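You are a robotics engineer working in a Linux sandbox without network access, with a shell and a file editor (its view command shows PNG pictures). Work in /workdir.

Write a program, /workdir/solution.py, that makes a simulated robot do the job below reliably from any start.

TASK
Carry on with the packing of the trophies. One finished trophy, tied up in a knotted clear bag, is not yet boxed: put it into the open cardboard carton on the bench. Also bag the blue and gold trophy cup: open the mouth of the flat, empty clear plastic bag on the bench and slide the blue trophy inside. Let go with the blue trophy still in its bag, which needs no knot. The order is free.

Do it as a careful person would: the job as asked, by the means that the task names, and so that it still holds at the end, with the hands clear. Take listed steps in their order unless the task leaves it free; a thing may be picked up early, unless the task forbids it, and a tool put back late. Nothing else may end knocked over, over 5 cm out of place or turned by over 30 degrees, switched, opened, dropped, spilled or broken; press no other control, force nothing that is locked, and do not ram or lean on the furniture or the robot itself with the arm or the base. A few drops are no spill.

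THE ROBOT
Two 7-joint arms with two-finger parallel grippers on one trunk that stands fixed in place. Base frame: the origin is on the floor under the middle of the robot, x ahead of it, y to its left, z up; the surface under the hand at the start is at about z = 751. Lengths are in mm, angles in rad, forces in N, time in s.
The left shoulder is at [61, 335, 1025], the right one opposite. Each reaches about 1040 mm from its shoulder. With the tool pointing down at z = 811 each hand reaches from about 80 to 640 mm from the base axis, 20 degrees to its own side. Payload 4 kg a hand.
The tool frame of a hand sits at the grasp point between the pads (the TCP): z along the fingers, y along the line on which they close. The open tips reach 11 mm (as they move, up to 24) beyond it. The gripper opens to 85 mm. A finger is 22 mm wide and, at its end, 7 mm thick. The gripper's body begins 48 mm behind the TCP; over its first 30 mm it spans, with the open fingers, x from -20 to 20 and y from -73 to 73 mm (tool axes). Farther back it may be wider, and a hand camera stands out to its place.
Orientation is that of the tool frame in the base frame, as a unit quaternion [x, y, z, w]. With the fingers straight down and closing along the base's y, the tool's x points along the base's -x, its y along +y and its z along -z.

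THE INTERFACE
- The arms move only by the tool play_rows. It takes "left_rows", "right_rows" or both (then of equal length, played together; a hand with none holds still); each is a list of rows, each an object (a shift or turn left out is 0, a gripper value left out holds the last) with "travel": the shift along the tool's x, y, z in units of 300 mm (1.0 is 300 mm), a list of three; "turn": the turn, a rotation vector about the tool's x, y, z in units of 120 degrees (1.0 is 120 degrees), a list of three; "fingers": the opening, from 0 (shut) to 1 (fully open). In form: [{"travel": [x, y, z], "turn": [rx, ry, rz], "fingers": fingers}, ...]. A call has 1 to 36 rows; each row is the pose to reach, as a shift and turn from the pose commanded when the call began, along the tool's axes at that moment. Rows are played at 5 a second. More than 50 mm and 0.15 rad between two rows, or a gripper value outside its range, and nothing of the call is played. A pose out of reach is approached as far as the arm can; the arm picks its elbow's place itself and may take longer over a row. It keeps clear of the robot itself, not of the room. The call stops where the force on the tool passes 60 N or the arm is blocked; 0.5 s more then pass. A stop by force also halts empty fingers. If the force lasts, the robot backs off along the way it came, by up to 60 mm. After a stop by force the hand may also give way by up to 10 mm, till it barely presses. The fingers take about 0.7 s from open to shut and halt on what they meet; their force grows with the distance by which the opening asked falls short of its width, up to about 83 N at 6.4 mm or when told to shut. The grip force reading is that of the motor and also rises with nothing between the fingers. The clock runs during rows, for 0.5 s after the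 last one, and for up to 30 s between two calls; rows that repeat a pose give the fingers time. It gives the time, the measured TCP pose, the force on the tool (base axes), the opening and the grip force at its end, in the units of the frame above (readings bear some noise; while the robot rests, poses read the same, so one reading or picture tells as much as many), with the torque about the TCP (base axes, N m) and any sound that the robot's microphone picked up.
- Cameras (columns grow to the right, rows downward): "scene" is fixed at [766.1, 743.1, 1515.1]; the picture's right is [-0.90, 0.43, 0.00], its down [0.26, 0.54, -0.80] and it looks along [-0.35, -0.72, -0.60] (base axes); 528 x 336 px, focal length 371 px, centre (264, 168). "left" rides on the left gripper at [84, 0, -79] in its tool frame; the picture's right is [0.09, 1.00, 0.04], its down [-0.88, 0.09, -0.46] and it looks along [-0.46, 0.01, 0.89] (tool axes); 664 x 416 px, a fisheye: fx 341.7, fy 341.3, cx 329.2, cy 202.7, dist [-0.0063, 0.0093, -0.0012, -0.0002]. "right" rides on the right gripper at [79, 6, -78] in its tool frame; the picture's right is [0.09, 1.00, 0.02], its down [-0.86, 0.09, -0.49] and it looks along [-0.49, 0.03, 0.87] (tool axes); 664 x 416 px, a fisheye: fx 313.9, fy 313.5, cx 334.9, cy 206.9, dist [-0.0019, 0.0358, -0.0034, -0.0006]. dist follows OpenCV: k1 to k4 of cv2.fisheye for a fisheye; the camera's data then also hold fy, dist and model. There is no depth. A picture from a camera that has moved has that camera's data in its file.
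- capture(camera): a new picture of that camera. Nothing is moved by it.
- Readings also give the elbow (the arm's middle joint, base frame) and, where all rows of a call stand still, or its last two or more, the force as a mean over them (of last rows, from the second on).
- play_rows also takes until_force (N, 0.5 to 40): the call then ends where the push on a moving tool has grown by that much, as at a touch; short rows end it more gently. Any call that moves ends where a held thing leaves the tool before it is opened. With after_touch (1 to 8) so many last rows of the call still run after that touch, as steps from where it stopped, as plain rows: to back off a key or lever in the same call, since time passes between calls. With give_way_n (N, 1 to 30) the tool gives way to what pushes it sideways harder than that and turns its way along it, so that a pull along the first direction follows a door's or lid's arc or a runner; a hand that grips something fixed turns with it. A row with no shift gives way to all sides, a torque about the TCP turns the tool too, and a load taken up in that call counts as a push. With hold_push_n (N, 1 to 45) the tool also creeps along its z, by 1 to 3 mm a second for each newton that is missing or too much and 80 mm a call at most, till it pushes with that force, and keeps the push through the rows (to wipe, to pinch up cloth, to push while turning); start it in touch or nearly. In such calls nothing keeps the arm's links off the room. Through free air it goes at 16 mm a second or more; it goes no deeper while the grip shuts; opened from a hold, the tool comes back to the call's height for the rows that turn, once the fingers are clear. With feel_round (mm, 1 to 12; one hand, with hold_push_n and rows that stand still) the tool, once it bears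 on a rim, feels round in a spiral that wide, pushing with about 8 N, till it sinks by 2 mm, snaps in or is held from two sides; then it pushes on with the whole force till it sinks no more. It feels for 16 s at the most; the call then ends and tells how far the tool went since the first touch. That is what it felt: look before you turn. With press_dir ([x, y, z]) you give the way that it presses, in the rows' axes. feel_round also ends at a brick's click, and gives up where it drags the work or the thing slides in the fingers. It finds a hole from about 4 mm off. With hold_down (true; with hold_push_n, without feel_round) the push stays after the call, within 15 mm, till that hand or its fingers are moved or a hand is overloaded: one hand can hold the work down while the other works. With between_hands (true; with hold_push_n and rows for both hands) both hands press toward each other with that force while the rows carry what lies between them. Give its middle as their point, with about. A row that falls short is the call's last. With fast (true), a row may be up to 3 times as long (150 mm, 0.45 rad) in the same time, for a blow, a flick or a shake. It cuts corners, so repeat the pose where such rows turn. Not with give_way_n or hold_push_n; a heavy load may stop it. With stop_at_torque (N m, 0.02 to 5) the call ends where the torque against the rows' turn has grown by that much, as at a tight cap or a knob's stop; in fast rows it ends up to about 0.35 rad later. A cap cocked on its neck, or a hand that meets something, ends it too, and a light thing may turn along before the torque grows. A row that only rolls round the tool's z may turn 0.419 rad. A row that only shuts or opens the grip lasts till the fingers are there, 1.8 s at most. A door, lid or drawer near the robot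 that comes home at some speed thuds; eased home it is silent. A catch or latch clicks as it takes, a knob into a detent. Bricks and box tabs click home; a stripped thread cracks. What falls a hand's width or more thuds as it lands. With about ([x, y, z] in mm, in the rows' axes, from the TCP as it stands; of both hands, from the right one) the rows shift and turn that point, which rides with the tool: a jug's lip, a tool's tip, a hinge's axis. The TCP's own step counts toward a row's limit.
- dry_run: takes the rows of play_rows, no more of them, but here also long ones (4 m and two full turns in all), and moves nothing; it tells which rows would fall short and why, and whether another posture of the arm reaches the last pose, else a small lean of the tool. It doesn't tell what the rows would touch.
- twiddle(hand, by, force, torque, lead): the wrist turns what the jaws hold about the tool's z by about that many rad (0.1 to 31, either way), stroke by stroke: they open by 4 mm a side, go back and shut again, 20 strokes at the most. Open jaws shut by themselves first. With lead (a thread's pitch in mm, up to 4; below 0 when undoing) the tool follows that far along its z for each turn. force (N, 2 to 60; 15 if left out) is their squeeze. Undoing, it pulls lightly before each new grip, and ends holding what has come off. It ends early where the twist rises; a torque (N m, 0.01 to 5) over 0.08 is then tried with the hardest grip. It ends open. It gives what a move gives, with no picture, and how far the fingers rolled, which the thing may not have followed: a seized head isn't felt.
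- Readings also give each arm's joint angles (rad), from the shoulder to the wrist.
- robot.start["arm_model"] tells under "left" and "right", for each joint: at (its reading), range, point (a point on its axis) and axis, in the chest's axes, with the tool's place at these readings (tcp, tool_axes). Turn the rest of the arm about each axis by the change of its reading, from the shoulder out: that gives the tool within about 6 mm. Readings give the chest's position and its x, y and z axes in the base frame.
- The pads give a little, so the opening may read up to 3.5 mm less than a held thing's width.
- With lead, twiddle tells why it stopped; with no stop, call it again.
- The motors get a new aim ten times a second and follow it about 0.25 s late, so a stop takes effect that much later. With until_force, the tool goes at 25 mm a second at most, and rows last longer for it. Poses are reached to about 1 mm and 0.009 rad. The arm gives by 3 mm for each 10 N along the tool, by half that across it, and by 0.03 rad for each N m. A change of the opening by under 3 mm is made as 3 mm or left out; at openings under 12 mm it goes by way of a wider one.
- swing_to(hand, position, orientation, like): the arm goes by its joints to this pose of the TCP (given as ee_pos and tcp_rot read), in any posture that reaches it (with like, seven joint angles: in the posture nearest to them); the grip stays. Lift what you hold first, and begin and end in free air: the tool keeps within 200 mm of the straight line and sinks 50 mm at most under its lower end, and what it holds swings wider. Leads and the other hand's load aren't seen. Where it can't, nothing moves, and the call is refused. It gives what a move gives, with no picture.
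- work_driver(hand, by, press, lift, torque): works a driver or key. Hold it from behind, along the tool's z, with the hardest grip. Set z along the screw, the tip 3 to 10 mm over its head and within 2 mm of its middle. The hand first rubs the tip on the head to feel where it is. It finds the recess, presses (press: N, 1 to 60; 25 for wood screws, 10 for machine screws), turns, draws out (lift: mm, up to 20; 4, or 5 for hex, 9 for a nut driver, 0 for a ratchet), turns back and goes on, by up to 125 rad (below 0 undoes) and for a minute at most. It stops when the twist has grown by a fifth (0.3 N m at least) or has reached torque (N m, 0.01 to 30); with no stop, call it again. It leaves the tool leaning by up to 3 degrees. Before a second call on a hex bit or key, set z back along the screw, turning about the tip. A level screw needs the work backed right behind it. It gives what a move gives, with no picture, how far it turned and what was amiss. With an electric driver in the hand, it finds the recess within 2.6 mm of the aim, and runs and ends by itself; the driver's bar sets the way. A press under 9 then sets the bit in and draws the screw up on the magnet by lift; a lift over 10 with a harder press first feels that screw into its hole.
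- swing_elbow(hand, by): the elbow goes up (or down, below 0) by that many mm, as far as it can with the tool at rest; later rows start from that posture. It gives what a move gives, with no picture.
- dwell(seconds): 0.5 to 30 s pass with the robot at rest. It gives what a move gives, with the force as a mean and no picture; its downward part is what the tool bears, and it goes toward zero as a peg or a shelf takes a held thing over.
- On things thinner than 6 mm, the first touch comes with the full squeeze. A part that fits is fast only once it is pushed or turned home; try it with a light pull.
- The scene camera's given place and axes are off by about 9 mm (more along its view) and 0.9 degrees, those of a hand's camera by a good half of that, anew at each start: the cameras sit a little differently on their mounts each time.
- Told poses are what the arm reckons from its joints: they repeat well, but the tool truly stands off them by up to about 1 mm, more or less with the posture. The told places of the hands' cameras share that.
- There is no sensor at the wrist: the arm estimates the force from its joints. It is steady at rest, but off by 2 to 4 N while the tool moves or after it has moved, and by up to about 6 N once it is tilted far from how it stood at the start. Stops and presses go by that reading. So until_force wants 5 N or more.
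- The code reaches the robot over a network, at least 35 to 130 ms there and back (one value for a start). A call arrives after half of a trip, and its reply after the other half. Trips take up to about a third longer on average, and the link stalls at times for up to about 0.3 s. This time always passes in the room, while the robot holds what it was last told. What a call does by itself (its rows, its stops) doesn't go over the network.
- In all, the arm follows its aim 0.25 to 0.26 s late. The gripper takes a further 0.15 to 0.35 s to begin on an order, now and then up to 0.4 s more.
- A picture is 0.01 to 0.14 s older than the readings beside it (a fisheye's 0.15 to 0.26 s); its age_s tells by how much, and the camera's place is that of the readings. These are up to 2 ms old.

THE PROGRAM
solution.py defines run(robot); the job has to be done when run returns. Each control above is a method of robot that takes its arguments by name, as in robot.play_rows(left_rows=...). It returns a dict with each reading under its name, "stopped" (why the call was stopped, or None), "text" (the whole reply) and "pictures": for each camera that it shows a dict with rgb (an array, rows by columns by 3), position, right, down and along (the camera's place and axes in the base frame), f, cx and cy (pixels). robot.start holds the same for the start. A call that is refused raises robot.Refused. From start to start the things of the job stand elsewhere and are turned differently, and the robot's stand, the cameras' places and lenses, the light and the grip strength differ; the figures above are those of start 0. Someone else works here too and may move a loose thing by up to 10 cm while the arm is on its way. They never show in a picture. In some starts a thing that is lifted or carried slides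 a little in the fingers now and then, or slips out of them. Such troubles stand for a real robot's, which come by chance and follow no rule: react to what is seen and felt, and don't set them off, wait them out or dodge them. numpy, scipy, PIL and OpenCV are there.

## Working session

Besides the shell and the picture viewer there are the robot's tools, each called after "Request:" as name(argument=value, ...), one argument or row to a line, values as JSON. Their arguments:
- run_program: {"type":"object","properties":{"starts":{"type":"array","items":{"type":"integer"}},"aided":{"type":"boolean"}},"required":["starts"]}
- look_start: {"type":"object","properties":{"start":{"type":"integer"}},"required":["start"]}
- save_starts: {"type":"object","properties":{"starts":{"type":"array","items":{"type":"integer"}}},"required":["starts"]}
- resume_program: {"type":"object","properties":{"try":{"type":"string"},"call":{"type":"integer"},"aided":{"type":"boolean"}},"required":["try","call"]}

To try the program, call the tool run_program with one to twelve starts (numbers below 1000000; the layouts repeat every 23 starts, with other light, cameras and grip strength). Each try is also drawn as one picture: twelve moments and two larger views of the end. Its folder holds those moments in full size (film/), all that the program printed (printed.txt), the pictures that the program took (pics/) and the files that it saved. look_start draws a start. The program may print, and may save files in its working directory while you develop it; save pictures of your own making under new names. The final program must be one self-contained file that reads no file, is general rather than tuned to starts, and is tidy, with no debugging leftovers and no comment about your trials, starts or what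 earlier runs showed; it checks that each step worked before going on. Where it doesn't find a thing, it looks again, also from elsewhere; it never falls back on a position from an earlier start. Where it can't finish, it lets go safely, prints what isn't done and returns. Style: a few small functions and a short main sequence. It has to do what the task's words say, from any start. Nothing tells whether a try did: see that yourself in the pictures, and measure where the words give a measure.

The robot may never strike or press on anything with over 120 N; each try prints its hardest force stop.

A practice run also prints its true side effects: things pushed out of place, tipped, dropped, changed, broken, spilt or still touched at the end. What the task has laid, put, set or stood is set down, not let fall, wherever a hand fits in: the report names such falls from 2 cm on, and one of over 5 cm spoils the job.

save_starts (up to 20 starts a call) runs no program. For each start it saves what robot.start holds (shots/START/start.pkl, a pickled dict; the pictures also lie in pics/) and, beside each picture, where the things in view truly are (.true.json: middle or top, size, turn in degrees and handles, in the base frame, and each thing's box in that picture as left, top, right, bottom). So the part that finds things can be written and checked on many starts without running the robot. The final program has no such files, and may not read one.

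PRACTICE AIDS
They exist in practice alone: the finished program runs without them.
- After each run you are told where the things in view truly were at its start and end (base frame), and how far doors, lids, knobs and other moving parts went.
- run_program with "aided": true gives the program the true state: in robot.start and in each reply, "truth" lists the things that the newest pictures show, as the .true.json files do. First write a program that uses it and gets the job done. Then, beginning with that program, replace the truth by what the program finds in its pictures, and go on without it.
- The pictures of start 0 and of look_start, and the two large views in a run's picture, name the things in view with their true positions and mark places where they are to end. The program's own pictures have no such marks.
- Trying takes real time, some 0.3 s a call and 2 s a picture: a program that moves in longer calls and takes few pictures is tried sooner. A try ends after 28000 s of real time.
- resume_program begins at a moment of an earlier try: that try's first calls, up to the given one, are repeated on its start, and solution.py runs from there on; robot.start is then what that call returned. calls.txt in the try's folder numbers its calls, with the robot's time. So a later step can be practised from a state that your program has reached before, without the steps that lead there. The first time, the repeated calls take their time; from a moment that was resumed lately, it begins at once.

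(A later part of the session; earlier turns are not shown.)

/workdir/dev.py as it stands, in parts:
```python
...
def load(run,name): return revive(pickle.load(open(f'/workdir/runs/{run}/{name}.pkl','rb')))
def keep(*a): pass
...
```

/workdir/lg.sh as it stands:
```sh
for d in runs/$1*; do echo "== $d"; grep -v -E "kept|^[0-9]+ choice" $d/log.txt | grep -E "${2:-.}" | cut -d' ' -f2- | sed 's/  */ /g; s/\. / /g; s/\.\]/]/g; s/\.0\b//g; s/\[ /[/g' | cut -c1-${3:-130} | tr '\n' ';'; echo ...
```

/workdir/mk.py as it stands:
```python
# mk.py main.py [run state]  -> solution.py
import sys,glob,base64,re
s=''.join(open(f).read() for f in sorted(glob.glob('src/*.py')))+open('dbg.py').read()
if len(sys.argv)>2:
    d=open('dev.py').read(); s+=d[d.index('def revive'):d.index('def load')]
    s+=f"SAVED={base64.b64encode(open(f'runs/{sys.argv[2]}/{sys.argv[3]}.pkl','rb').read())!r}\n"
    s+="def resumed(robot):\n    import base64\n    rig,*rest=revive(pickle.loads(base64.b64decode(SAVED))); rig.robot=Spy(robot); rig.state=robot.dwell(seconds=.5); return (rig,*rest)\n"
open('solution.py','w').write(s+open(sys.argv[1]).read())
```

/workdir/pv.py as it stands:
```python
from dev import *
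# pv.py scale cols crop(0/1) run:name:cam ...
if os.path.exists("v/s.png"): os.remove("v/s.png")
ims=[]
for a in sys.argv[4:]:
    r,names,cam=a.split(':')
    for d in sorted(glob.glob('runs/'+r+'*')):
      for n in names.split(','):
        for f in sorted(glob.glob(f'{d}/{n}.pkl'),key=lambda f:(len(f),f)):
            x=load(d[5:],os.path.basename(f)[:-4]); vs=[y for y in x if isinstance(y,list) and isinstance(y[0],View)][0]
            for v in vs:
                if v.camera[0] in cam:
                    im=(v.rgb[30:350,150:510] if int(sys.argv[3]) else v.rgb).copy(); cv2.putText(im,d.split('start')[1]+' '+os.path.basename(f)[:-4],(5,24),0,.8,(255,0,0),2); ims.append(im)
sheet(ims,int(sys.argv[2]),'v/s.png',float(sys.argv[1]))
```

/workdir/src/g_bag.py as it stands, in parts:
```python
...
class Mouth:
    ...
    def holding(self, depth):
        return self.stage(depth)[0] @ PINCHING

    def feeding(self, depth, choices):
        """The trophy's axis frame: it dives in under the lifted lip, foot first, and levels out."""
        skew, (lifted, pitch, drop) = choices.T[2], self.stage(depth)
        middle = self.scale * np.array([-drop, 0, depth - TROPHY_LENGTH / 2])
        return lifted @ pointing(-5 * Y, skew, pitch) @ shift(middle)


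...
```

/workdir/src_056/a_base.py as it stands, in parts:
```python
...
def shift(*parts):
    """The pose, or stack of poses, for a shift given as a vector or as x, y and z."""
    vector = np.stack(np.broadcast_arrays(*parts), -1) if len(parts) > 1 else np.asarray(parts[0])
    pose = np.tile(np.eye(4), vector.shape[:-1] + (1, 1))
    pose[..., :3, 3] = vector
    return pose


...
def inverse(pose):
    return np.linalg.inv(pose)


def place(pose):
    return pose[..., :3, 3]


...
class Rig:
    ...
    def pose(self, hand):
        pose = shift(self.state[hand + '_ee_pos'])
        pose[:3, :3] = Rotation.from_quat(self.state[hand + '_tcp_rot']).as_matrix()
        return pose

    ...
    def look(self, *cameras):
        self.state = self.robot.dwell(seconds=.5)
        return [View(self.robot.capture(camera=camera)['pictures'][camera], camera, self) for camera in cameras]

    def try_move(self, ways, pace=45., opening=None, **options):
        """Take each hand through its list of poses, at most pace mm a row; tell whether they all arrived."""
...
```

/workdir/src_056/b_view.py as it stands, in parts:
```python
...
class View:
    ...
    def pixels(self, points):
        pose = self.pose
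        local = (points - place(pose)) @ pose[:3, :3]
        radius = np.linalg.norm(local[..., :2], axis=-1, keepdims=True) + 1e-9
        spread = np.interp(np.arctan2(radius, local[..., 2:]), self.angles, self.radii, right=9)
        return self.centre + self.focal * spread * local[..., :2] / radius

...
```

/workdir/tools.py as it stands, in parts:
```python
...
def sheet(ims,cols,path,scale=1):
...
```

```bash
cd /workdir && python pv.py .68 6 1 '068_start29:feed[2-7]:l' '068_start29:feed6:r' '068_start38:feed[2-7]:l' '068_start38:feed6:r' '068_start37:feed[3-8]:l' '068_start39:feed[3-8]:l'; for s in 29 37 38; do bash lg.sh 068_start$s "in hand|feed (78|1|2..)|STOP" 75; done; bash lg.sh 068_start27 "trophy|grip|STOP" 60
```

```text
== runs/068_start29
in hand [1.5 -0.9 -0.2 1.6 -1.1] 0.19 foot [[-3 -8 -0]];feed 22 True (0.8, [-1, 0, 1]) (4.8, [0, 2, -1]);feed 129 True (0.8, [-0, 0, 2]) (4.8, [-3, 2, -2]);feed 182 True (0.8, [3, 0, -3]) (4.8, [-6, 2, 1]);STOP call 95 play_rows row 3 (right hand): the force on the tool changed by;feed 235 False (0.8, [1, 0, -2]) (4.8, [-3, 4, 1]);
== runs/068_start37
in hand [5.6 1.3 -2.9 -0.2 1.2] 0.21 foot [[11 2 -3]];feed 22 True (1.7, [0, -1, 2]) (4.8, [4, -1, -0]);feed 129 True (1.7, [-1, -1, 0]) (4.8, [4, -0, -1]);feed 182 True (1.7, [-0, -2, 1]) (4.8, [2, -1, 0]);feed 235 True (1.7, [5, -2, 2]) (4.8, [-2, -0, -1]);STOP call 96 play_rows row 4 (right hand): the force on the tool changed by;
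== runs/068_start38
in hand [4.7 0.8 2.8 -0.2 1.4] 0.2 foot [[11 2 3]];feed 22 True (0.7, [-1, -2, -1]) (3.3, [-1, 6, -2]);feed 129 True (0.7, [-1, 0, -1]) (3.3, [-1, 6, -2]);feed 182 True (0.7, [-1, 1, 0]) (3.3, [-2, 7, -1]);feed 235 True (0.4, [1, -0, 1]) (3.3, [-3, 8, -2]);
== runs/068_start27
find trophy 0.6 [508 -108 862];find trophy 0.65 [-0 2 -4];close trophy 0.41 [5 -9 51];find trophy 0.59 [-0 1 -4];close trophy 0.43 [6 -9 53];find trophy 0.58 [-0 1 -4];close trophy 0.39 [6 -9 54];SETBACK the grip on the trophy failed 160.4;
```

View /workdir/v/s.png

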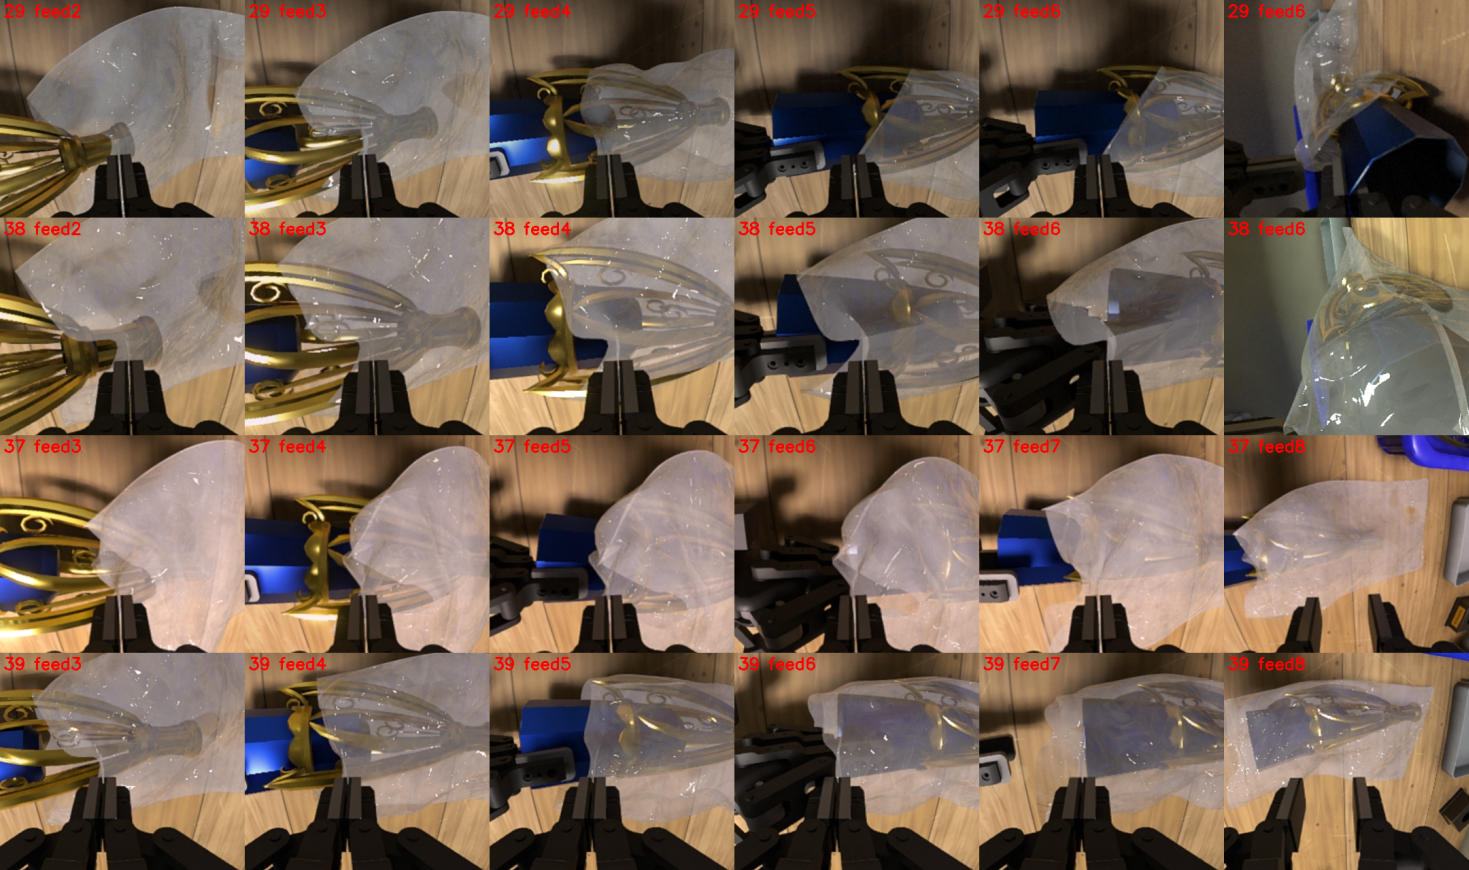

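```bash
cd /workdir && grep -h "kept ready" runs/06[68]_start{24,29,37,38}/log.txt 2>/dev/null; cat > e43.py <<'EOF'

def run(robot):
    rig,bench,choice,mouth=resumed(robot); grip=inverse(rig.held['right'])
    for depths in np.array_split(mouth.DEPTHS, 6)[:2]+[[d] for d in (45,65,80,92,104,116)]:
        rig.try_move({'left': [mouth.holding(d) for d in depths],'right': [mouth.feeding(d, choice) @ grip for d in depths]}, pace=20, until_force=9)
        if depths[-1]>40: keep('feed',rig.look('left','right','scene'),rig.pose('left'),rig.pose('right'))
EOF
python mk.py e43.py 068_start29 ready1; cat > tv.py <<'EOF'
from dev import *
d=sorted(glob.glob('runs/'+sys.argv[1]+'*'))[0]; R=[[],[],[]]
for f in eval("sorted(glob.glob(d+'/feed*.pkl'),key=lambda f:(len(f),f))["+(sys.argv[2] if len(sys.argv)>2 else ':')+"]"):
    vs,L,_=load(d[5:],os.path.basename(f)[:-4])[:3]
    for v,r,(w,h,dz) in zip(vs,R,((200,170,70),(100,85,40),(53,45,50))):
        c=v.pixels(place(L@shift(dz*Z))).astype(int)
        if v.camera=='right': w,h=h,w
        im=np.pad(v.rgb,((h,h),(w,w),(0,0)))[c[1]:c[1]+2*h,c[0]:c[0]+2*w]
        if v.camera=='right': im=np.rot90(im,-1 if v.pose[2,0]<0 else 1)
        r.append(cv2.resize(im,(250,212),interpolation=cv2.INTER_CUBIC))
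sheet(sum(R,[]),len(R[0]),'v/s.png',1)
EOF
grep "kept ready" runs/068_start29/log.txt
```

```text
580 kept ready 1 at call 81
427 kept ready 1 at call 71
477 kept ready 1 at call 73
506 kept ready 1 at call 74
517 kept ready 1 at call 71
476 kept ready 1 at call 71
506 kept ready 1 at call 74
```

Request:
resume_program(
  try="068_start29",
  call=74,
)

```text
start 29: the program ran to its end; ended at 186 s after 33 calls; force stops 0; side effects: stock cup is still touched; bag is still touched; picture: runs/069_start29/film.png
truly, at the start (base frame, mm): knotted trophy pack middle [393.0, 397.0, 855.0], turned 5.0 degrees; packing carton middle [859.0, -574.0, 907.0], turned -41.0 degrees; trophy cup middle [400.0, -184.0, 864.0], turned 89.0 degrees; clear plastic bag middle [714.0, 103.0, 831.0]
truly, at the end (base frame, mm): knotted trophy pack middle [393.0, 397.0, 855.0], turned 5.0 degrees; packing carton middle [859.0, -574.0, 907.0], turned -41.0 degrees; trophy cup middle [573.0, 98.0, 891.0], turned -50.0 degrees; clear plastic bag middle [701.0, 108.0, 869.0]; trophy cup middle [610.0, 418.0, 864.0], turned -81.0 degrees; trophy cup middle [893.0, 294.0, 873.0], turned -162.0 degrees
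truly, parts that move: packing carton left flap turns from 0 (shut) to 125 (open) degrees: 125.1 at the start, 125.1 to 125.1 on the way, 125.1 at the end; packing carton near flap turns from 0 (shut) to 140 (open) degrees: 140.2 at the start, 140.2 to 140.2 on the way, 140.2 at the end
```

```bash
cd /workdir && python tv.py 069
```

```text
(no output)
```

View /workdir/v/s.png

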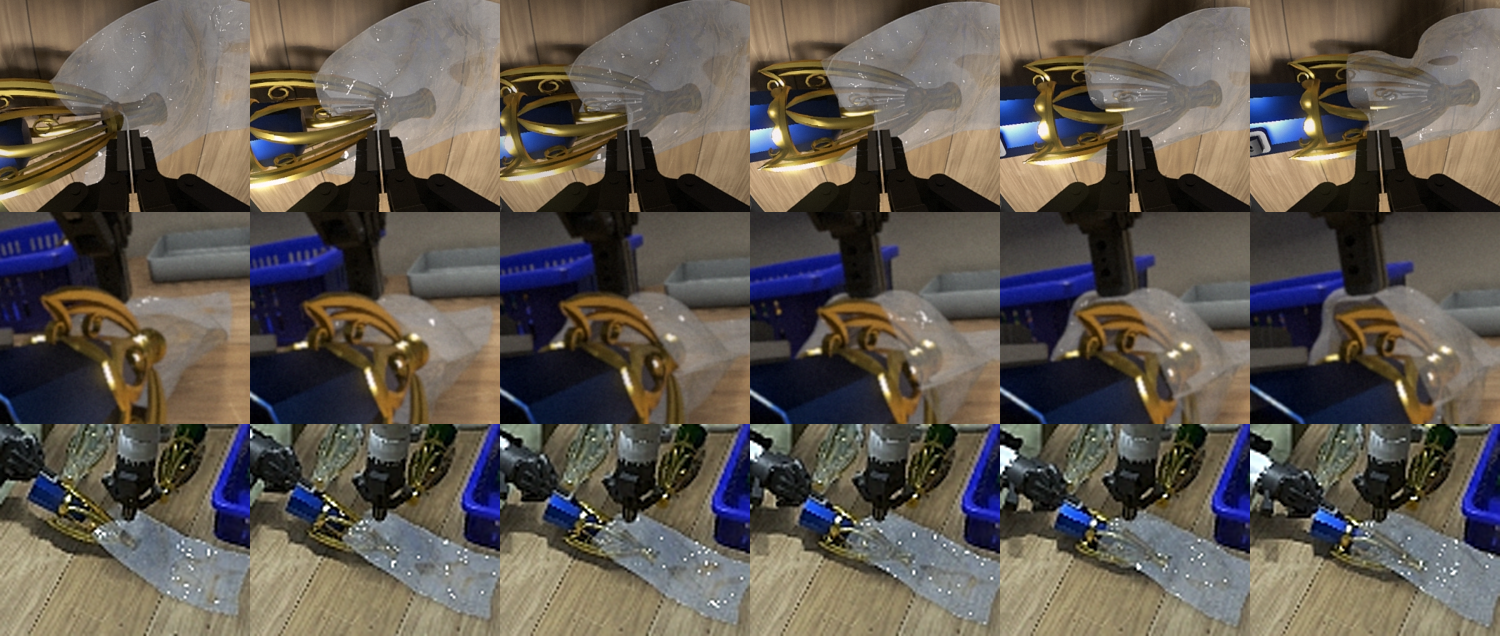

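```bash
cd /workdir && wc -l src/*.py && cat src/a_base.py src/b_view.py
```

```text
  225 src/a_base.py
  123 src/b_view.py
  185 src/c_find.py
  135 src/d_plan.py
  203 src/e_look.py
   55 src/f_pack.py
  183 src/g_bag.py
   29 src/h_main.py
 1138 total
"""Box the knotted trophy pack and slide the blue trophy into the flat bag.

Poses are 4 x 4 matrices in the base frame; lengths are in mm, angles in degrees, joints in rad.
The sizes of things are nominal ones and are multiplied by the measured scale of the workplace.
"""
import itertools
from types import SimpleNamespace

import cv2
import numpy as np
from scipy import ndimage, optimize
from scipy.spatial.distance import cdist
from scipy.spatial.transform import Rotation

X, Y, Z = np.eye(3)
HANDS = ('left', 'right')
FULL_OPENING = 85.
EMPTY = .5  # shut fingers that read no more than this hold nothing


class Setback(Exception):
    """A step did not work."""


# ---------------------------------------------------------------- geometry

def unit(v):
    return v / np.linalg.norm(v, axis=-1, keepdims=True)


def shift(*parts):
    """The pose, or stack of poses, for a shift given as a vector or as x, y and z."""
    vector = np.stack(np.broadcast_arrays(*parts), -1) if len(parts) > 1 else np.asarray(parts[0])
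    pose = np.tile(np.eye(4), vector.shape[:-1] + (1, 1))
    pose[..., :3, 3] = vector
    return pose


def turn(axis, degrees, about=0 * Z):
    spin = np.radians(degrees)[..., None] * axis
    pose = shift(0 * spin)
    pose[..., :3, :3] = Rotation.from_rotvec(spin).as_matrix()
    return shift(about) @ pose @ shift(-about)


def inverse(pose):
    return np.linalg.inv(pose)


def place(pose):
    return pose[..., :3, 3]


def apply(pose, points):
    """Points (n, 3) given in a frame, or in each of many frames, as seen from the base."""
    return np.asarray(points, float) @ np.swapaxes(pose[..., :3, :3], -1, -2) + pose[..., None, :3, 3]


def heading(v):
    return np.degrees(np.arctan2(v[1], v[0]))


def pointing(at, yaw, pitch):
    """A frame whose z points along yaw and pitch degrees below level; its x (the camera's side) is on top."""
    return shift(at) @ turn(Z, yaw) @ turn(Y, pitch - 90) @ turn(X, 180)


def leaning(at, camera, toward, degrees):
    """A tool that points down with its camera on the given side, then tipped to point toward a heading."""
    return shift(at) @ turn(turn(Z, toward)[:3, 1], -degrees) @ pointing(0 * Z, camera, 90)


def difference(a, b):
    """The shift and the rotation vector, in a's axes, that lead from pose a to pose b."""
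    step = inverse(a) @ b
    return place(step), Rotation.from_matrix(step[..., :3, :3]).as_rotvec()


def between(a, b, count):
    """Evenly spaced poses after a, up to b; a and b may be stacks of poses."""
    travel, spin = difference(a, b)
    return [a @ shift(travel * part) @ turn(spin, np.degrees(part)) for part in np.arange(1, count + 1) / count]


def steps(a, b, length, angle):
    """How many steps of at most that length (mm) and angle (rad) lead from a to b."""
    travel, spin = (np.linalg.norm(v, axis=-1).max() for v in difference(a, b))
    return int(max(travel / length, spin / angle)) + 1


# ---------------------------------------------------------------- the robot

class Arm:
    """The kinematics of one arm, for many postures at once."""

    def __init__(self, start, hand):
        model = start['arm_model'][hand]
        chest = shift(start['chest position'])
        chest[:3, :3] = np.transpose(start['chest axes'])
        self.zero, self.limits = np.array(model['at']), (np.array(model['range']) + [.08, -.08]).T
        self.limits[0, 3] = .3
        self.points, self.axes = apply(chest, model['point']), unit(np.array(model['axis']) @ chest[:3, :3].T)
        self.tool = shift(*apply(chest, [model['tcp']]))
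        self.tool[:3, :3] = Rotation.from_quat(start[hand + '_tcp_rot']).as_matrix()
        self.shoulder = self.points[1]

    def forward(self, joints):
        """The tool's poses, a point on each joint's axis and those axes."""
        link, points, axes = shift(0 * joints[:, :3]), [], []
        for point, axis, angles in zip(self.points, self.axes, np.degrees(joints - self.zero).T):
            points.append(apply(link, [point])[:, 0])
            axes.append(link[:, :3, :3] @ axis)
            link = link @ turn(axis, angles, point)
        return link @ self.tool, np.stack(points, 1), np.stack(axes, 1)

    def follow(self, joints, goals, rounds=3):
        """The postures reached by the least joint motion, as the robot does it, and the mm they fall short."""
        for remaining in range(rounds, -1, -1):
            tool, points, axes = self.forward(joints)
            spin = Rotation.from_matrix(goals[:, :3, :3] @ np.swapaxes(tool[:, :3, :3], 1, 2)).as_rotvec()
            error = np.hstack([(place(goals) - place(tool)) / 300, spin])
            if not remaining:
                return joints, 300 * np.linalg.norm(error, axis=1)
            effect = np.concatenate([np.cross(axes, place(tool)[:, None] - points) / 300, axes], 2)
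            damped = np.swapaxes(effect, 1, 2) @ effect + 1e-3 * np.eye(6)
            step = (effect @ np.linalg.solve(damped, error[..., None]))[..., 0]
            step /= np.maximum(1, np.abs(step).max(1, keepdims=True) / .4)
            joints = np.clip(joints + step, *self.limits)

    def upright(self, goals):
        """The postures with the elbow up, and the wrist bent back for a level tool, and the mm they fall short."""
        (stretched,), (points,), (axes,) = self.forward(np.zeros((1, 7)))
        upper, fore, hand = np.linalg.norm(np.diff([*points[1::2], place(stretched)], axis=0), axis=1)
        x, y, z = (place(goals) - hand * goals[:, :3, 2] - self.shoulder).T
        bend = np.arccos(np.clip((x ** 2 + y ** 2 + z ** 2 - upper ** 2 - fore ** 2) / (2 * upper * fore), -1, .99))
        swing = np.arctan2(y, x)
        bow = np.arctan2(np.hypot(x, y), z) - np.arctan2(fore * np.sin(bend), upper + fore * np.cos(bend))
        forearm = Rotation.from_euler('ZY', np.column_stack([swing, bow + bend]))
        wrist = (forearm.inv() * Rotation.from_matrix(goals[:, :3, :3] @ stretched[:3, :3].T)).as_euler('ZYZ')
        wrist = np.where(goals[:, 2, 2:3] > -.5, wrist * [1, -1, 1] - np.sign(wrist) * [np.pi, 0, np.pi], wrist)
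        joints = np.column_stack([swing, bow, 0 * bow, bend, wrist])
        return self.follow(joints * np.sign(axes.sum(1)), goals)


class Rig:
    """The robot's controls, in terms of poses."""

    def __init__(self, robot):
        self.robot, self.state = robot, robot.start
        self.arms = {hand: Arm(robot.start, hand) for hand in HANDS}
        self.mounts = {camera: np.zeros(6) for camera in HANDS + ('scene',)}
        self.held = dict.fromkeys(HANDS)  # the held thing's frame in the tool frame
        self.trails = {}  # for a hand that holds something: its poses since it took it

    def pose(self, hand):
        pose = shift(self.state[hand + '_ee_pos'])
        pose[:3, :3] = Rotation.from_quat(self.state[hand + '_tcp_rot']).as_matrix()
        return pose

    def joints(self, hand):
        return np.array(self.state[hand + '_joint angles'])

    def opening(self, hand):
        return self.state[hand + '_opening']

    def force(self, hand):
        return np.array(self.state[hand + '_ft_force'])

    def look(self, *cameras):
        self.state = self.robot.dwell(seconds=.5)
        return [View(self.robot.capture(camera=camera)['pictures'][camera], camera, self) for camera in cameras]

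    def try_move(self, ways, pace=45., opening=None, **options):
        """Take each hand through its list of poses, at most pace mm a row; tell whether they all arrived."""
        ends = {hand: [self.pose(hand)] + list(way) for hand, way in ways.items()}
        paths = {hand: [] for hand in ways}
        for leg in range(len(next(iter(ways.values())))):
            count = max(steps(*way[leg:leg + 2], pace, min(.135, .03 + pace / 400)) for way in ends.values())
            for hand, way in ends.items():
                paths[hand] += between(*way[leg:leg + 2], count)
        if opening is not None:
            options['fingers'] = opening / FULL_OPENING
        count = len(next(iter(paths.values())))
        pieces = [slice(first, first + 24) for first in range(0, count, 24)] + [slice(-1, None)] * (count > 12)
        return all(self.play({hand: np.array(path[piece]) for hand, path in paths.items()}, **options)
                   <= (1 if piece is pieces[-1] else 4) for piece in pieces)

    def play(self, paths, fingers=None, **options):
        """Play one row for each pose; tell by how many small steps the hands missed the last one."""
        extra = {} if fingers is None else {'fingers': fingers}
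        rows = {hand + '_rows': [dict(travel=(travel / 300).tolist(), turn=(np.degrees(spin) / 120).tolist(), **extra)
                                 for travel, spin in zip(*difference(self.pose(hand), path))]
                for hand, path in paths.items()}
        self.state = self.robot.play_rows(**rows, **options)
        for hand, path in paths.items():
            reached = np.linalg.norm(place(path - self.pose(hand)), axis=1).argmin()
            self.trails.get(hand, []).extend(path[:reached + 1])
        return np.inf if self.state['stopped'] else max(steps(self.pose(hand), paths[hand][-1], 8, .06) for hand in paths)

    def move(self, hand, *way, **options):
        if not self.try_move({hand: way}, **options):
            raise Setback(f'the {hand} hand did not get there ({self.state["stopped"] or "out of reach"})')

    def grip(self, hand, opening, rows=2, **options):
        self.state = self.robot.play_rows(**{hand + '_rows': [{'fingers': opening / FULL_OPENING}] * rows}, **options)
        return self.opening(hand)

    def swing(self, hand, joints):
        """Go to a posture by the joints, in hops so short that the tool keeps to the way planned."""
        now = self.joints(hand)
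        hops = np.linspace(now, joints, int(np.abs(joints - now).max() / .7 + 1.97))[1:]
        for hop, pose in zip(hops, self.arms[hand].forward(hops)[0]):
            self.state = self.robot.swing_to(hand=hand, position=place(pose).tolist(), like=hop.tolist(),
                                             orientation=Rotation.from_matrix(pose[:3, :3]).as_quat().tolist())
            if self.state['stopped']:
                raise Setback(f'the {hand} arm was stopped ({self.state["stopped"]})')
            self.trails.get(hand, []).append(pose)

    def untwist(self, hand):
        """Bring the arm into its upright posture while the tool stays where it is."""
        pose, arm, now = self.pose(hand)[None], self.arms[hand], self.joints(hand)
        change = arm.upright(pose)[0] - now
        hops = int(np.abs(change).max() / .6 + .65)
        for hop in range(1, hops + 1):
            self.swing(hand, arm.follow(now + change * hop / hops, pose, 8)[0][0])

# ---------------------------------------------------------------- pictures

def blur(image, sigma):
    return cv2.GaussianBlur(image, (0, 0), sigma)


def mounted(pose, error):
    """A camera's pose, corrected by a shift and a rotation vector in its own axes."""
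    step = shift(error[:3])
    step[:3, :3] = cv2.Rodrigues(error[3:])[0]
    return pose @ step


class View:
    """One picture with its camera, and maps of it that hardly depend on the light's strength."""

    def __init__(self, picture, camera, rig):
        self.camera, self.mounts = camera, rig.mounts
        self.told = shift(picture['position'])
        self.told[:3, :3] = np.transpose([picture['right'], picture['down'], picture['along']])
        self.focal = np.array([picture['f'], picture.get('fy', picture['f'])])
        self.centre = np.array([picture['cx'], picture['cy']]) - .5
        self.angles = np.linspace(0, 1.45, 600)
        self.radii = (self.angles * np.polyval([*picture['dist'][::-1], 1], self.angles ** 2)
                      if 'dist' in picture else np.tan(self.angles))
        self.rgb = np.ascontiguousarray(picture['rgb'], np.uint8)
        red, green, blue = np.moveaxis(np.log(blur(np.float32(self.rgb), .7) + 10), 2, 0)
        self.light = (red + green + blue) / 3
        self.usable = self.clear_of_gripper(rig) if camera in HANDS else np.ones(red.shape, bool)
        wood = (red > blue + .15) & (red > np.median(red)) | (red - blue == (red - blue).max())
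        self.blueness, self.greenness = (tint - np.median(tint[wood]) for tint in (blue - green, green - red))
        self.blue = np.clip((self.blueness + self.greenness - .55) / .3, 0, 1) * np.clip((blue - red) / .25, 0, 1)
        self.gold = np.clip((-self.blueness - .15) / .2, 0, 1)
        self.film = (self.blueness + self.greenness) * (1 - self.blue)

    @property
    def pose(self):
        return mounted(self.told, self.mounts[self.camera])

    def clear_of_gripper(self, rig):
        in_tool = inverse(rig.pose(self.camera)) @ self.told
        rays = self.rays(np.dstack(np.indices(self.light.shape)[::-1])) @ in_tool[:3, :3].T
        reach = (in_tool[0, 3] - 5) / np.maximum(-rays[..., :1], 1e-3)
        _, across, along = np.moveaxis(place(in_tool) + rays * reach, 2, 0)
        beside = np.abs(across) - rig.opening(self.camera) / 2
        gripper = (along < np.interp(beside, [16, 27, 80], [42, 4, -40])) & ((beside > -8) | (along < -35))
        black = ndimage.binary_opening(self.rgb.max(2) < 4, iterations=2)
        return ~gripper & ~ndimage.binary_dilation(black, iterations=5)

    def rays(self, pixels):
        """Unit rays in the camera's axes."""
        flat = (pixels - self.centre) / self.focal
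        radius = np.linalg.norm(flat, axis=-1, keepdims=True) + 1e-9
        angle = np.interp(radius, self.radii, self.angles)
        return np.concatenate([flat / radius * np.sin(angle), np.cos(angle)], -1)

    def pixels(self, points):
        pose = self.pose
        local = (points - place(pose)) @ pose[:3, :3]
        radius = np.linalg.norm(local[..., :2], axis=-1, keepdims=True) + 1e-9
        spread = np.interp(np.arctan2(radius, local[..., 2:]), self.angles, self.radii, right=9)
        return self.centre + self.focal * spread * local[..., :2] / radius

    def at(self, image, points):
        """A map's values where the points appear; NaN where they can't be seen."""
        pixels = np.float32(self.pixels(points)).reshape(-1, points.shape[-2], 2)
        masked = np.where(self.usable, np.float32(image), np.float32('nan'))
        return cv2.remap(masked, pixels, None, cv2.INTER_LINEAR, borderValue=np.nan).reshape(points.shape[:-1])


def plane(frame, reach_x, reach_y, pitch):
    """A grid of points on a frame's xy plane, indexed [x, y]."""
    x, y = (np.arange(-int(reach / pitch), int(reach / pitch) + 1) * pitch for reach in (reach_x, reach_y))
    return place(frame) + x[:, None, None] * frame[:3, 0] + y[:, None] * frame[:3, 1]


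def matched_rays(views):
    """For the features that two views share: the views' numbers and the two rays."""
    sift, features, pairs, rays = cv2.SIFT_create(contrastThreshold=.012), [], [], []
    for view in views:
        spots, codes = sift.detectAndCompute(cv2.cvtColor(view.rgb, cv2.COLOR_RGB2GRAY), np.uint8(view.usable))
        features.append((view.rays(np.array([spot.pt for spot in spots]) - .25), codes))
    for i, j in itertools.combinations(range(len(views)), 2):
        for best, second in cv2.BFMatcher().knnMatch(features[i][1], features[j][1], k=2):
            if best.distance < .78 * second.distance:
                pairs.append((i, j))
                rays.append((features[i][0][best.queryIdx], features[j][0][best.trainIdx]))
    return np.array(pairs), np.array(rays)


def calibrate(rig, views):
    """Find how the cameras truly sit on their mounts: rays to the same feature must meet."""
    pairs, rays = matched_rays(views)
    usual = np.array([3.5, 3.5, 7, .006, .006, .006]) * [[1], [1], [1.7]]

    def misses(errors):
        rig.mounts.update(zip(rig.mounts, errors.reshape(3, 6) * usual))
        poses = np.array([view.pose for view in views])[pairs]
        a, b = np.einsum('nkij,nkj->kni', poses[..., :3, :3], rays)
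        base = place(poses[:, 1]) - place(poses[:, 0])
        lever = np.linalg.norm(np.cross(base, a), axis=1) + np.linalg.norm(np.cross(base, b), axis=1) + 100
        return 450 * (np.cross(a, b) * base).sum(1) / lever

    errors = np.zeros(18)
    for tolerance in (6, 3, 1.5, 1, .7, .7):
        weights = 1 / (1 + (misses(errors) / tolerance) ** 2) / tolerance
        errors = optimize.least_squares(lambda e: np.r_[weights * misses(e), e], errors).x
    misses(errors)


def bench_height(views):
    """The height at which the grain of the bench lines up in all views."""
    def agreement(height, pitch):
        grid = plane(shift(540, 0, height), 260, 420, pitch)
        tops = [view.at(blur(view.light, pitch / 3), grid) for view in views]
        grain = np.nan_to_num([np.tanh((top - blur(top, 2)) / .015) for top in tops])
        return (grain.sum(0) ** 2).sum() / (grain ** 2).sum()

    lowest = min(view.pose[2, 3] for view in views)
    rough = max(np.arange(lowest - 620, lowest - 220, 5), key=lambda height: agreement(height, 5))
    return max(rough + np.arange(-8, 8.1, .5), key=lambda height: agreement(height, 2))
```

```bash
cd /workdir && cat src/g_bag.py src/h_main.py && cat mk.py e25.py e43.py dbg.py
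```

```text
# ---------------------------------------------------------------- bagging the trophy

TROPHY_LENGTH = 227.
RIM_OPENING = 24.


def rim_grip(scale, choices):
    """The tool's pose in the trophy's axis frame for a grip on the upper wall of its cup, with the camera to one side."""
    side, roll = choices.T[:2]
    return turn(Z, roll) @ shift(28 * scale, 0, -113 * scale) @ turn(Y, -5) @ turn(Z, 90 * side) @ shift(8 * Z)


def rim_way(trophy, scale, choices):
    grip, back = rim_grip(scale, choices), shift(-choices.T[3] / 2, 0, 0)
    return [back @ trophy @ shift(45, 0, -50) @ turn(Y, -10) @ grip, trophy @ grip @ shift(-54 * Z), trophy @ grip]


PINCHING = leaning(24 * Z, 90, 0, 0)  # the left tool over a spot of the bag, closing along the bag's length


class Mouth:
    """Poses at the bag's mouth; depth is how far the trophy's foot has passed the left fingertips."""
    STAGES = np.array([  # depth, the trophy's pitch and its axis' drop under the fingertips, their advance and height
        (-75, 35, 25, 45, 85), (-20, 31, 25, 45, 85), (40, 19, 32, 45, 90), (110, 9, 50, 45, 104),
        (160, 6, 54, 40, 106), (200, 6, 56, 35, 106), (235, 6, 60, 30, 108)])
    DEPTHS = np.linspace(*STAGES[[0, -1], 0], 36)

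    def __init__(self, bench):
        self.scale, self.lip = bench.scale, bench.lying['bag'] @ shift(-BAG_LENGTH * bench.scale / 2, 0, 0)

    def stage(self, depth):
        pitch, drop, advance, height = (np.interp(depth, self.STAGES[:, 0], column) for column in self.STAGES.T[1:])
        return self.lip @ shift(advance, 0, height * self.scale), pitch, drop

    def holding(self, depth):
        return self.stage(depth)[0] @ PINCHING

    def feeding(self, depth, choices):
        """The trophy's axis frame: it dives in under the lifted lip, foot first, and levels out."""
        skew, (lifted, pitch, drop) = choices.T[2], self.stage(depth)
        middle = self.scale * np.array([-drop, 0, depth - TROPHY_LENGTH / 2])
        return lifted @ pointing(-5 * Y, skew, pitch) @ shift(middle)


def carrying_way(rig, grip, mouth, choices):
    """The tool's way up from the grip and along the front of the bench, its wrist circling the shoulder."""
    side, _, _, back, first_swing, first_yaw, second_yaw, out, first_up, up, aside = choices.T
    foot = shift(*rig.arms['right'].shoulder[:2], mouth.lip[2, 3])
    stops = ((first_swing - 8, first_yaw + 90, 11, first_up + 195), (38, second_yaw + 85, 11, up + 195),
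             (80, 52, 24, up + 310))
    turning = mouth.lip @ shift(-90, 110 + aside, 70) @ pointing(0 * Z, 18, 46) @ shift(-TROPHY_LENGTH * mouth.scale / 2 * Z)
    return [shift(-back, 30, np.maximum(70, 1.3 * first_up)) @ grip] + [
        foot @ turn(Z, swing) @ shift(330 + out, 0, height) @ pointing(0 * Z, yaw - swing, pitch) @ shift(310 * Z) @ turn(Z, 90 * side)
        for swing, yaw, pitch, height in stops] + [turning @ rim_grip(mouth.scale, choices)]


def plan_bagging(rig, bench):
    mouth, inside, outside = Mouth(bench), *(Space(rig, bench, 'right', RIM_OPENING, 'trophy') for _ in range(2))
    holding = mouth.holding(mouth.DEPTHS[0])
    _, (left,) = arm_balls(rig.arms['left'], rig.arms['left'].upright(holding[None])[0], 0)
    inside.balls = np.vstack([inside.things, left[:-len(hand_balls(0))]])
    outside.balls = np.vstack([inside.things, left, posed(holding, every([-50, 0, 50], [0], [55], [45]))])

    def gaps(choices):
        grip, way = rim_grip(bench.scale, choices), rim_way(bench.lying['trophy'], bench.scale, choices)
        feeding = [mouth.feeding(depth, choices) @ grip for depth in mouth.DEPTHS[::5]]
        carrying = carrying_way(rig, way[-1], mouth, choices)
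        picked, joints = outside.trace(way)
        carried, joints = outside.trace(carrying, inverse(grip), joints)
        return np.vstack([picked, carried, inside.trace(carrying[-1:] + feeding, None, joints)[0]])

    choices = every([1, -1], [-25, 0], [0], [0, 40], [-15, 0], [0, 20], [0, 15], [0], [0, 130], [0], [0, -70])
    return choose(gaps, lambda rows: (rows - np.eye(11)[0]) / [.7, 15, 2.5, 40, 15, 15, 15, 30, 60, 40, 50], choices,
                  [0, 6, 2, 15, 6, 6, 6, 12, 20, 20, 20])


def look_at_mouth(rig, bench):
    """The frame at the edge of the bag's mouth, as the left hand sees it between its open fingers."""
    rig.grip('left', FULL_OPENING)
    for _ in range(2):
        before = bench.lying['bag']
        travel(rig, bench, 'left', Mouth(bench).lip @ leaning([20, 15, 165], 90, 0, 0))
        view, = rig.look('left')
        if not bench.pinched and not find('bag', [view], bench, before):
            raise Setback('the bag is no longer where it was')
        if steps(before, bench.lying['bag'], 25, .15) == 1:
            break
    return front_edge(view, bench.lying['bag'], bench.scale)


def squeeze(rig, spread):
    rig.grip('left', spread, 4, hold_push_n=10)
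    rig.grip('left', 0, 3, hold_push_n=10)


def pinch(rig, bench, spot, spread):
    """Draw the left fingertips together on the film, pressing so firmly that the lower sheet stays on the bench."""
    tool = spot @ PINCHING
    rig.move('left', shift(26 * Z) @ tool, pace=30, opening=spread)
    rig.move('left', shift(3 * Z) @ tool)
    bench.pinched = True
    squeeze(rig, spread)
    rig.trails['left'] = [shift(8 * Z) @ tool]
    o = rig.opening('left')  # DEBUG
    rig.try_move({'left': [shift(30 * Z) @ tool]}, pace=12)
    note('pinch', round(spread), place(inverse(Mouth(bench).lip) @ spot)[:2].round(), o, rig.opening('left'), rig.state['left_finger_force'])
    return rig.opening('left') > EMPTY


def open_mouth(rig, bench):
    """Pinch up a fold across the upper sheet, which leaves the mouth its full width, and lift it."""
    for spread in 35, 38, 41:
        if pinch(rig, bench, look_at_mouth(rig, bench) @ shift(25 * bench.scale * X), spread * bench.scale):
            mouth = Mouth(bench)
            lifted = rig.try_move({'left': [mouth.holding(mouth.DEPTHS[0])]}, pace=12)
            keep('mouth', rig.look('left'), mouth.lip, rig.pose('left'), round(bench.scale, 2))
            if lifted and rig.opening('left') > EMPTY:
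                return mouth
            note('mouth not open', lifted, rig.opening('left'))
            rig.try_move({'left': rig.trails['left'][:1]}, pace=15)
        release(rig, 'left', shift(30 * Z) @ rig.pose('left'))
    raise Setback('the mouth of the bag did not open')


def measure_held(rig, bench):
    """Note how the trophy sits in the right hand, as the cameras show it."""
    views, tool, held = rig.look(*HANDS), rig.pose('right'), rig.held['right']
    play = np.array([3, 1, 8, 1.2, 5])

    def slid(guesses):
        return shift(guesses[..., :3]) @ turn(X, guesses[..., 3]) @ turn(Y, guesses[..., 4]) @ held

    def score(guesses, coarse):
        return trophy_fit(views, tool @ slid(guesses), bench.scale, coarse / 2) - ((guesses / play) ** 2).sum(1) / 200

    best, fit = search(score, every([0], [0], range(-6, 19, 6), [0], range(-12, 13, 3)), play / 2, keep=12)
    note('in hand', best.round(1), round(fit, 2), 'foot', apply(slid(best) - held, [113 * bench.scale * Z]).round())
    keep('held', views, tool, held, slid(best))
    rig.held['right'] = slid(best)


def feed(rig, mouth, choice):
    """Slide the trophy in under the lifted lip while the left hand draws the lip over it."""
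    grip = inverse(rig.held['right'])
    for depths in np.array_split(mouth.DEPTHS, 6):
        ways = {'left': [mouth.holding(depth) for depth in depths],
                'right': [mouth.feeding(depth, choice) @ grip for depth in depths]}
        arrived = rig.try_move(ways, pace=20, until_force=9)
        note('feed', depths[-1].round(), arrived, *[(rig.opening(h), rig.force(h).round().tolist()) for h in HANDS])
        keep('feed', rig.look(*HANDS), rig.pose('left'), rig.pose('right'))
        if not arrived or rig.opening('left') <= EMPTY:
            raise Setback('the trophy did not slide into the bag')


def bag_trophy(rig, bench):
    seek(rig, bench, 'trophy', 'bag')
    for hand in HANDS:
        park(rig, bench, hand)
    if plan_bagging(rig, bench) is None:
        relay(rig, bench, 'trophy')
    keep('state', rig, bench)
    mouth = open_mouth(rig, bench)
    choice = take(rig, bench, 'right', 'trophy', plan_bagging, rim_way, RIM_OPENING)
    rig.move('right', *carrying_way(rig, rig.pose('right'), mouth, choice), pace=30)
    keep('turning', rig.look('right'), rig.pose('left'))
    rig.move('right', mouth.feeding(mouth.DEPTHS[0], choice) @ inverse(rig.held['right']), pace=20)
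    measure_held(rig, bench)
    keep('ready', rig, bench, choice, mouth)
    finish(rig, bench, choice, mouth)


def finish(rig, bench, choice, mouth):
    feed(rig, mouth, choice)
    keep('fed', rig, bench, choice, mouth)
    rig.try_move({'right': [shift(-11 * bench.scale * Z) @ rig.pose('right')]}, pace=3, until_force=5)
    release(rig, 'right', shift(-100 * mouth.feeding(mouth.DEPTHS[-1], choice)[:3, 2]) @ rig.pose('right'))
    keep('feed', rig.look(*HANDS), rig.pose('left'), rig.pose('right'))
    rig.try_move({'left': [mouth.lip @ shift(25, 0, 85 * bench.scale) @ PINCHING]}, pace=12, until_force=6)
    release(rig, 'left', shift(80 * Z) @ rig.pose('left'))
    rig.move('left', mouth.lip @ leaning([70, 20, 220], 90, 0, 20))
    keep('feed', rig.look(*HANDS), rig.pose('left'), rig.pose('right'))


# ---------------------------------------------------------------- the job

def attempt(rig, step, *arguments):
    """Run a step and tell whether it worked."""
    try:
        step(rig, *arguments)
    except (Setback, rig.robot.Refused) as trouble:
        print('Setback:', trouble)
        note('SETBACK', trouble, rig.state['time'])
        return False
    return True


def run(robot):
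    rig = Rig(robot)
    try:
        bench = survey(rig)
    except (Setback, robot.Refused) as trouble:
        print('Not done: the pack is not boxed and the trophy is not bagged;', trouble)
        return
    for step, missing in (box_pack, 'the pack is not boxed'), (bag_trophy, 'the trophy is not bagged'):
        for _ in range(3):
            if attempt(rig, step, bench):
                break
            attempt(rig, let_go, bench)
        else:
            print('Not done:', missing)
# mk.py main.py [run state]  -> solution.py
import sys,glob,base64,re
s=''.join(open(f).read() for f in sorted(glob.glob('src/*.py')))+open('dbg.py').read()
if len(sys.argv)>2:
    d=open('dev.py').read(); s+=d[d.index('def revive'):d.index('def load')]
    s+=f"SAVED={base64.b64encode(open(f'runs/{sys.argv[2]}/{sys.argv[3]}.pkl','rb').read())!r}\n"
    s+="def resumed(robot):\n    import base64\n    rig,*rest=revive(pickle.loads(base64.b64decode(SAVED))); rig.robot=Spy(robot); rig.state=robot.dwell(seconds=.5); return (rig,*rest)\n"
open('solution.py','w').write(s+open(sys.argv[1]).read())

def run(robot):
    rig = Rig(robot); bench = survey(rig)
    attempt(rig, bag_trophy, bench)

def run(robot):
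    rig,bench,choice,mouth=resumed(robot); grip=inverse(rig.held['right'])
    for depths in np.array_split(mouth.DEPTHS, 6)[:2]+[[d] for d in (45,65,80,92,104,116)]:
        rig.try_move({'left': [mouth.holding(d) for d in depths],'right': [mouth.feeding(d, choice) @ grip for d in depths]}, pace=20, until_force=9)
        if depths[-1]>40: keep('feed',rig.look('left','right','scene'),rig.pose('left'),rig.pose('right'))

import time, pickle, copy
np.set_printoptions(precision=2, suppress=True, linewidth=200)
T0 = time.time()
KEPT = []
def note(*a):
    with open('log.txt', 'a') as f: print(round(time.time() - T0), *a, file=f)
def plain(x):
    if isinstance(x, View): return ('View', {k: v for k, v in vars(x).items() if k in ('camera', 'mounts', 'told', 'focal', 'centre', 'angles', 'radii', 'rgb', 'usable')})
    if isinstance(x, Rig): return ('Rig', dict(state={k: v for k, v in x.state.items() if k != 'pictures'}, mounts=x.mounts, held=x.held, trails=x.trails, arms={h: vars(a) for h, a in x.arms.items()}))
    if isinstance(x, Mouth): return ('Mouth', vars(x))
    if isinstance(x, (list, tuple)): return [plain(y) for y in x]
    return x
def keep(name, *a):
    KEPT.append(name)
    pickle.dump(plain(a), open(f'{name}{KEPT.count(name)}.pkl', 'wb'))
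    if isinstance(a[0], Rig): note('kept', name, KEPT.count(name), 'at call', a[0].robot.n)
class Spy:
    def __init__(s, robot): s.r, s.start, s.Refused, s.n = robot, robot.start, robot.Refused, 0
    def __getattr__(s, name):
        def call(**k):
            s.n += 1; out = getattr(s.r, name)(**k)
            if out.get('stopped'): note('STOP call', s.n, name, out['stopped'][11:75], out['left_ft_force'], out['right_ft_force'])
            return out
        return call
_init = Rig.__init__
Rig.__init__ = lambda self, robot: _init(self, Spy(robot))
```

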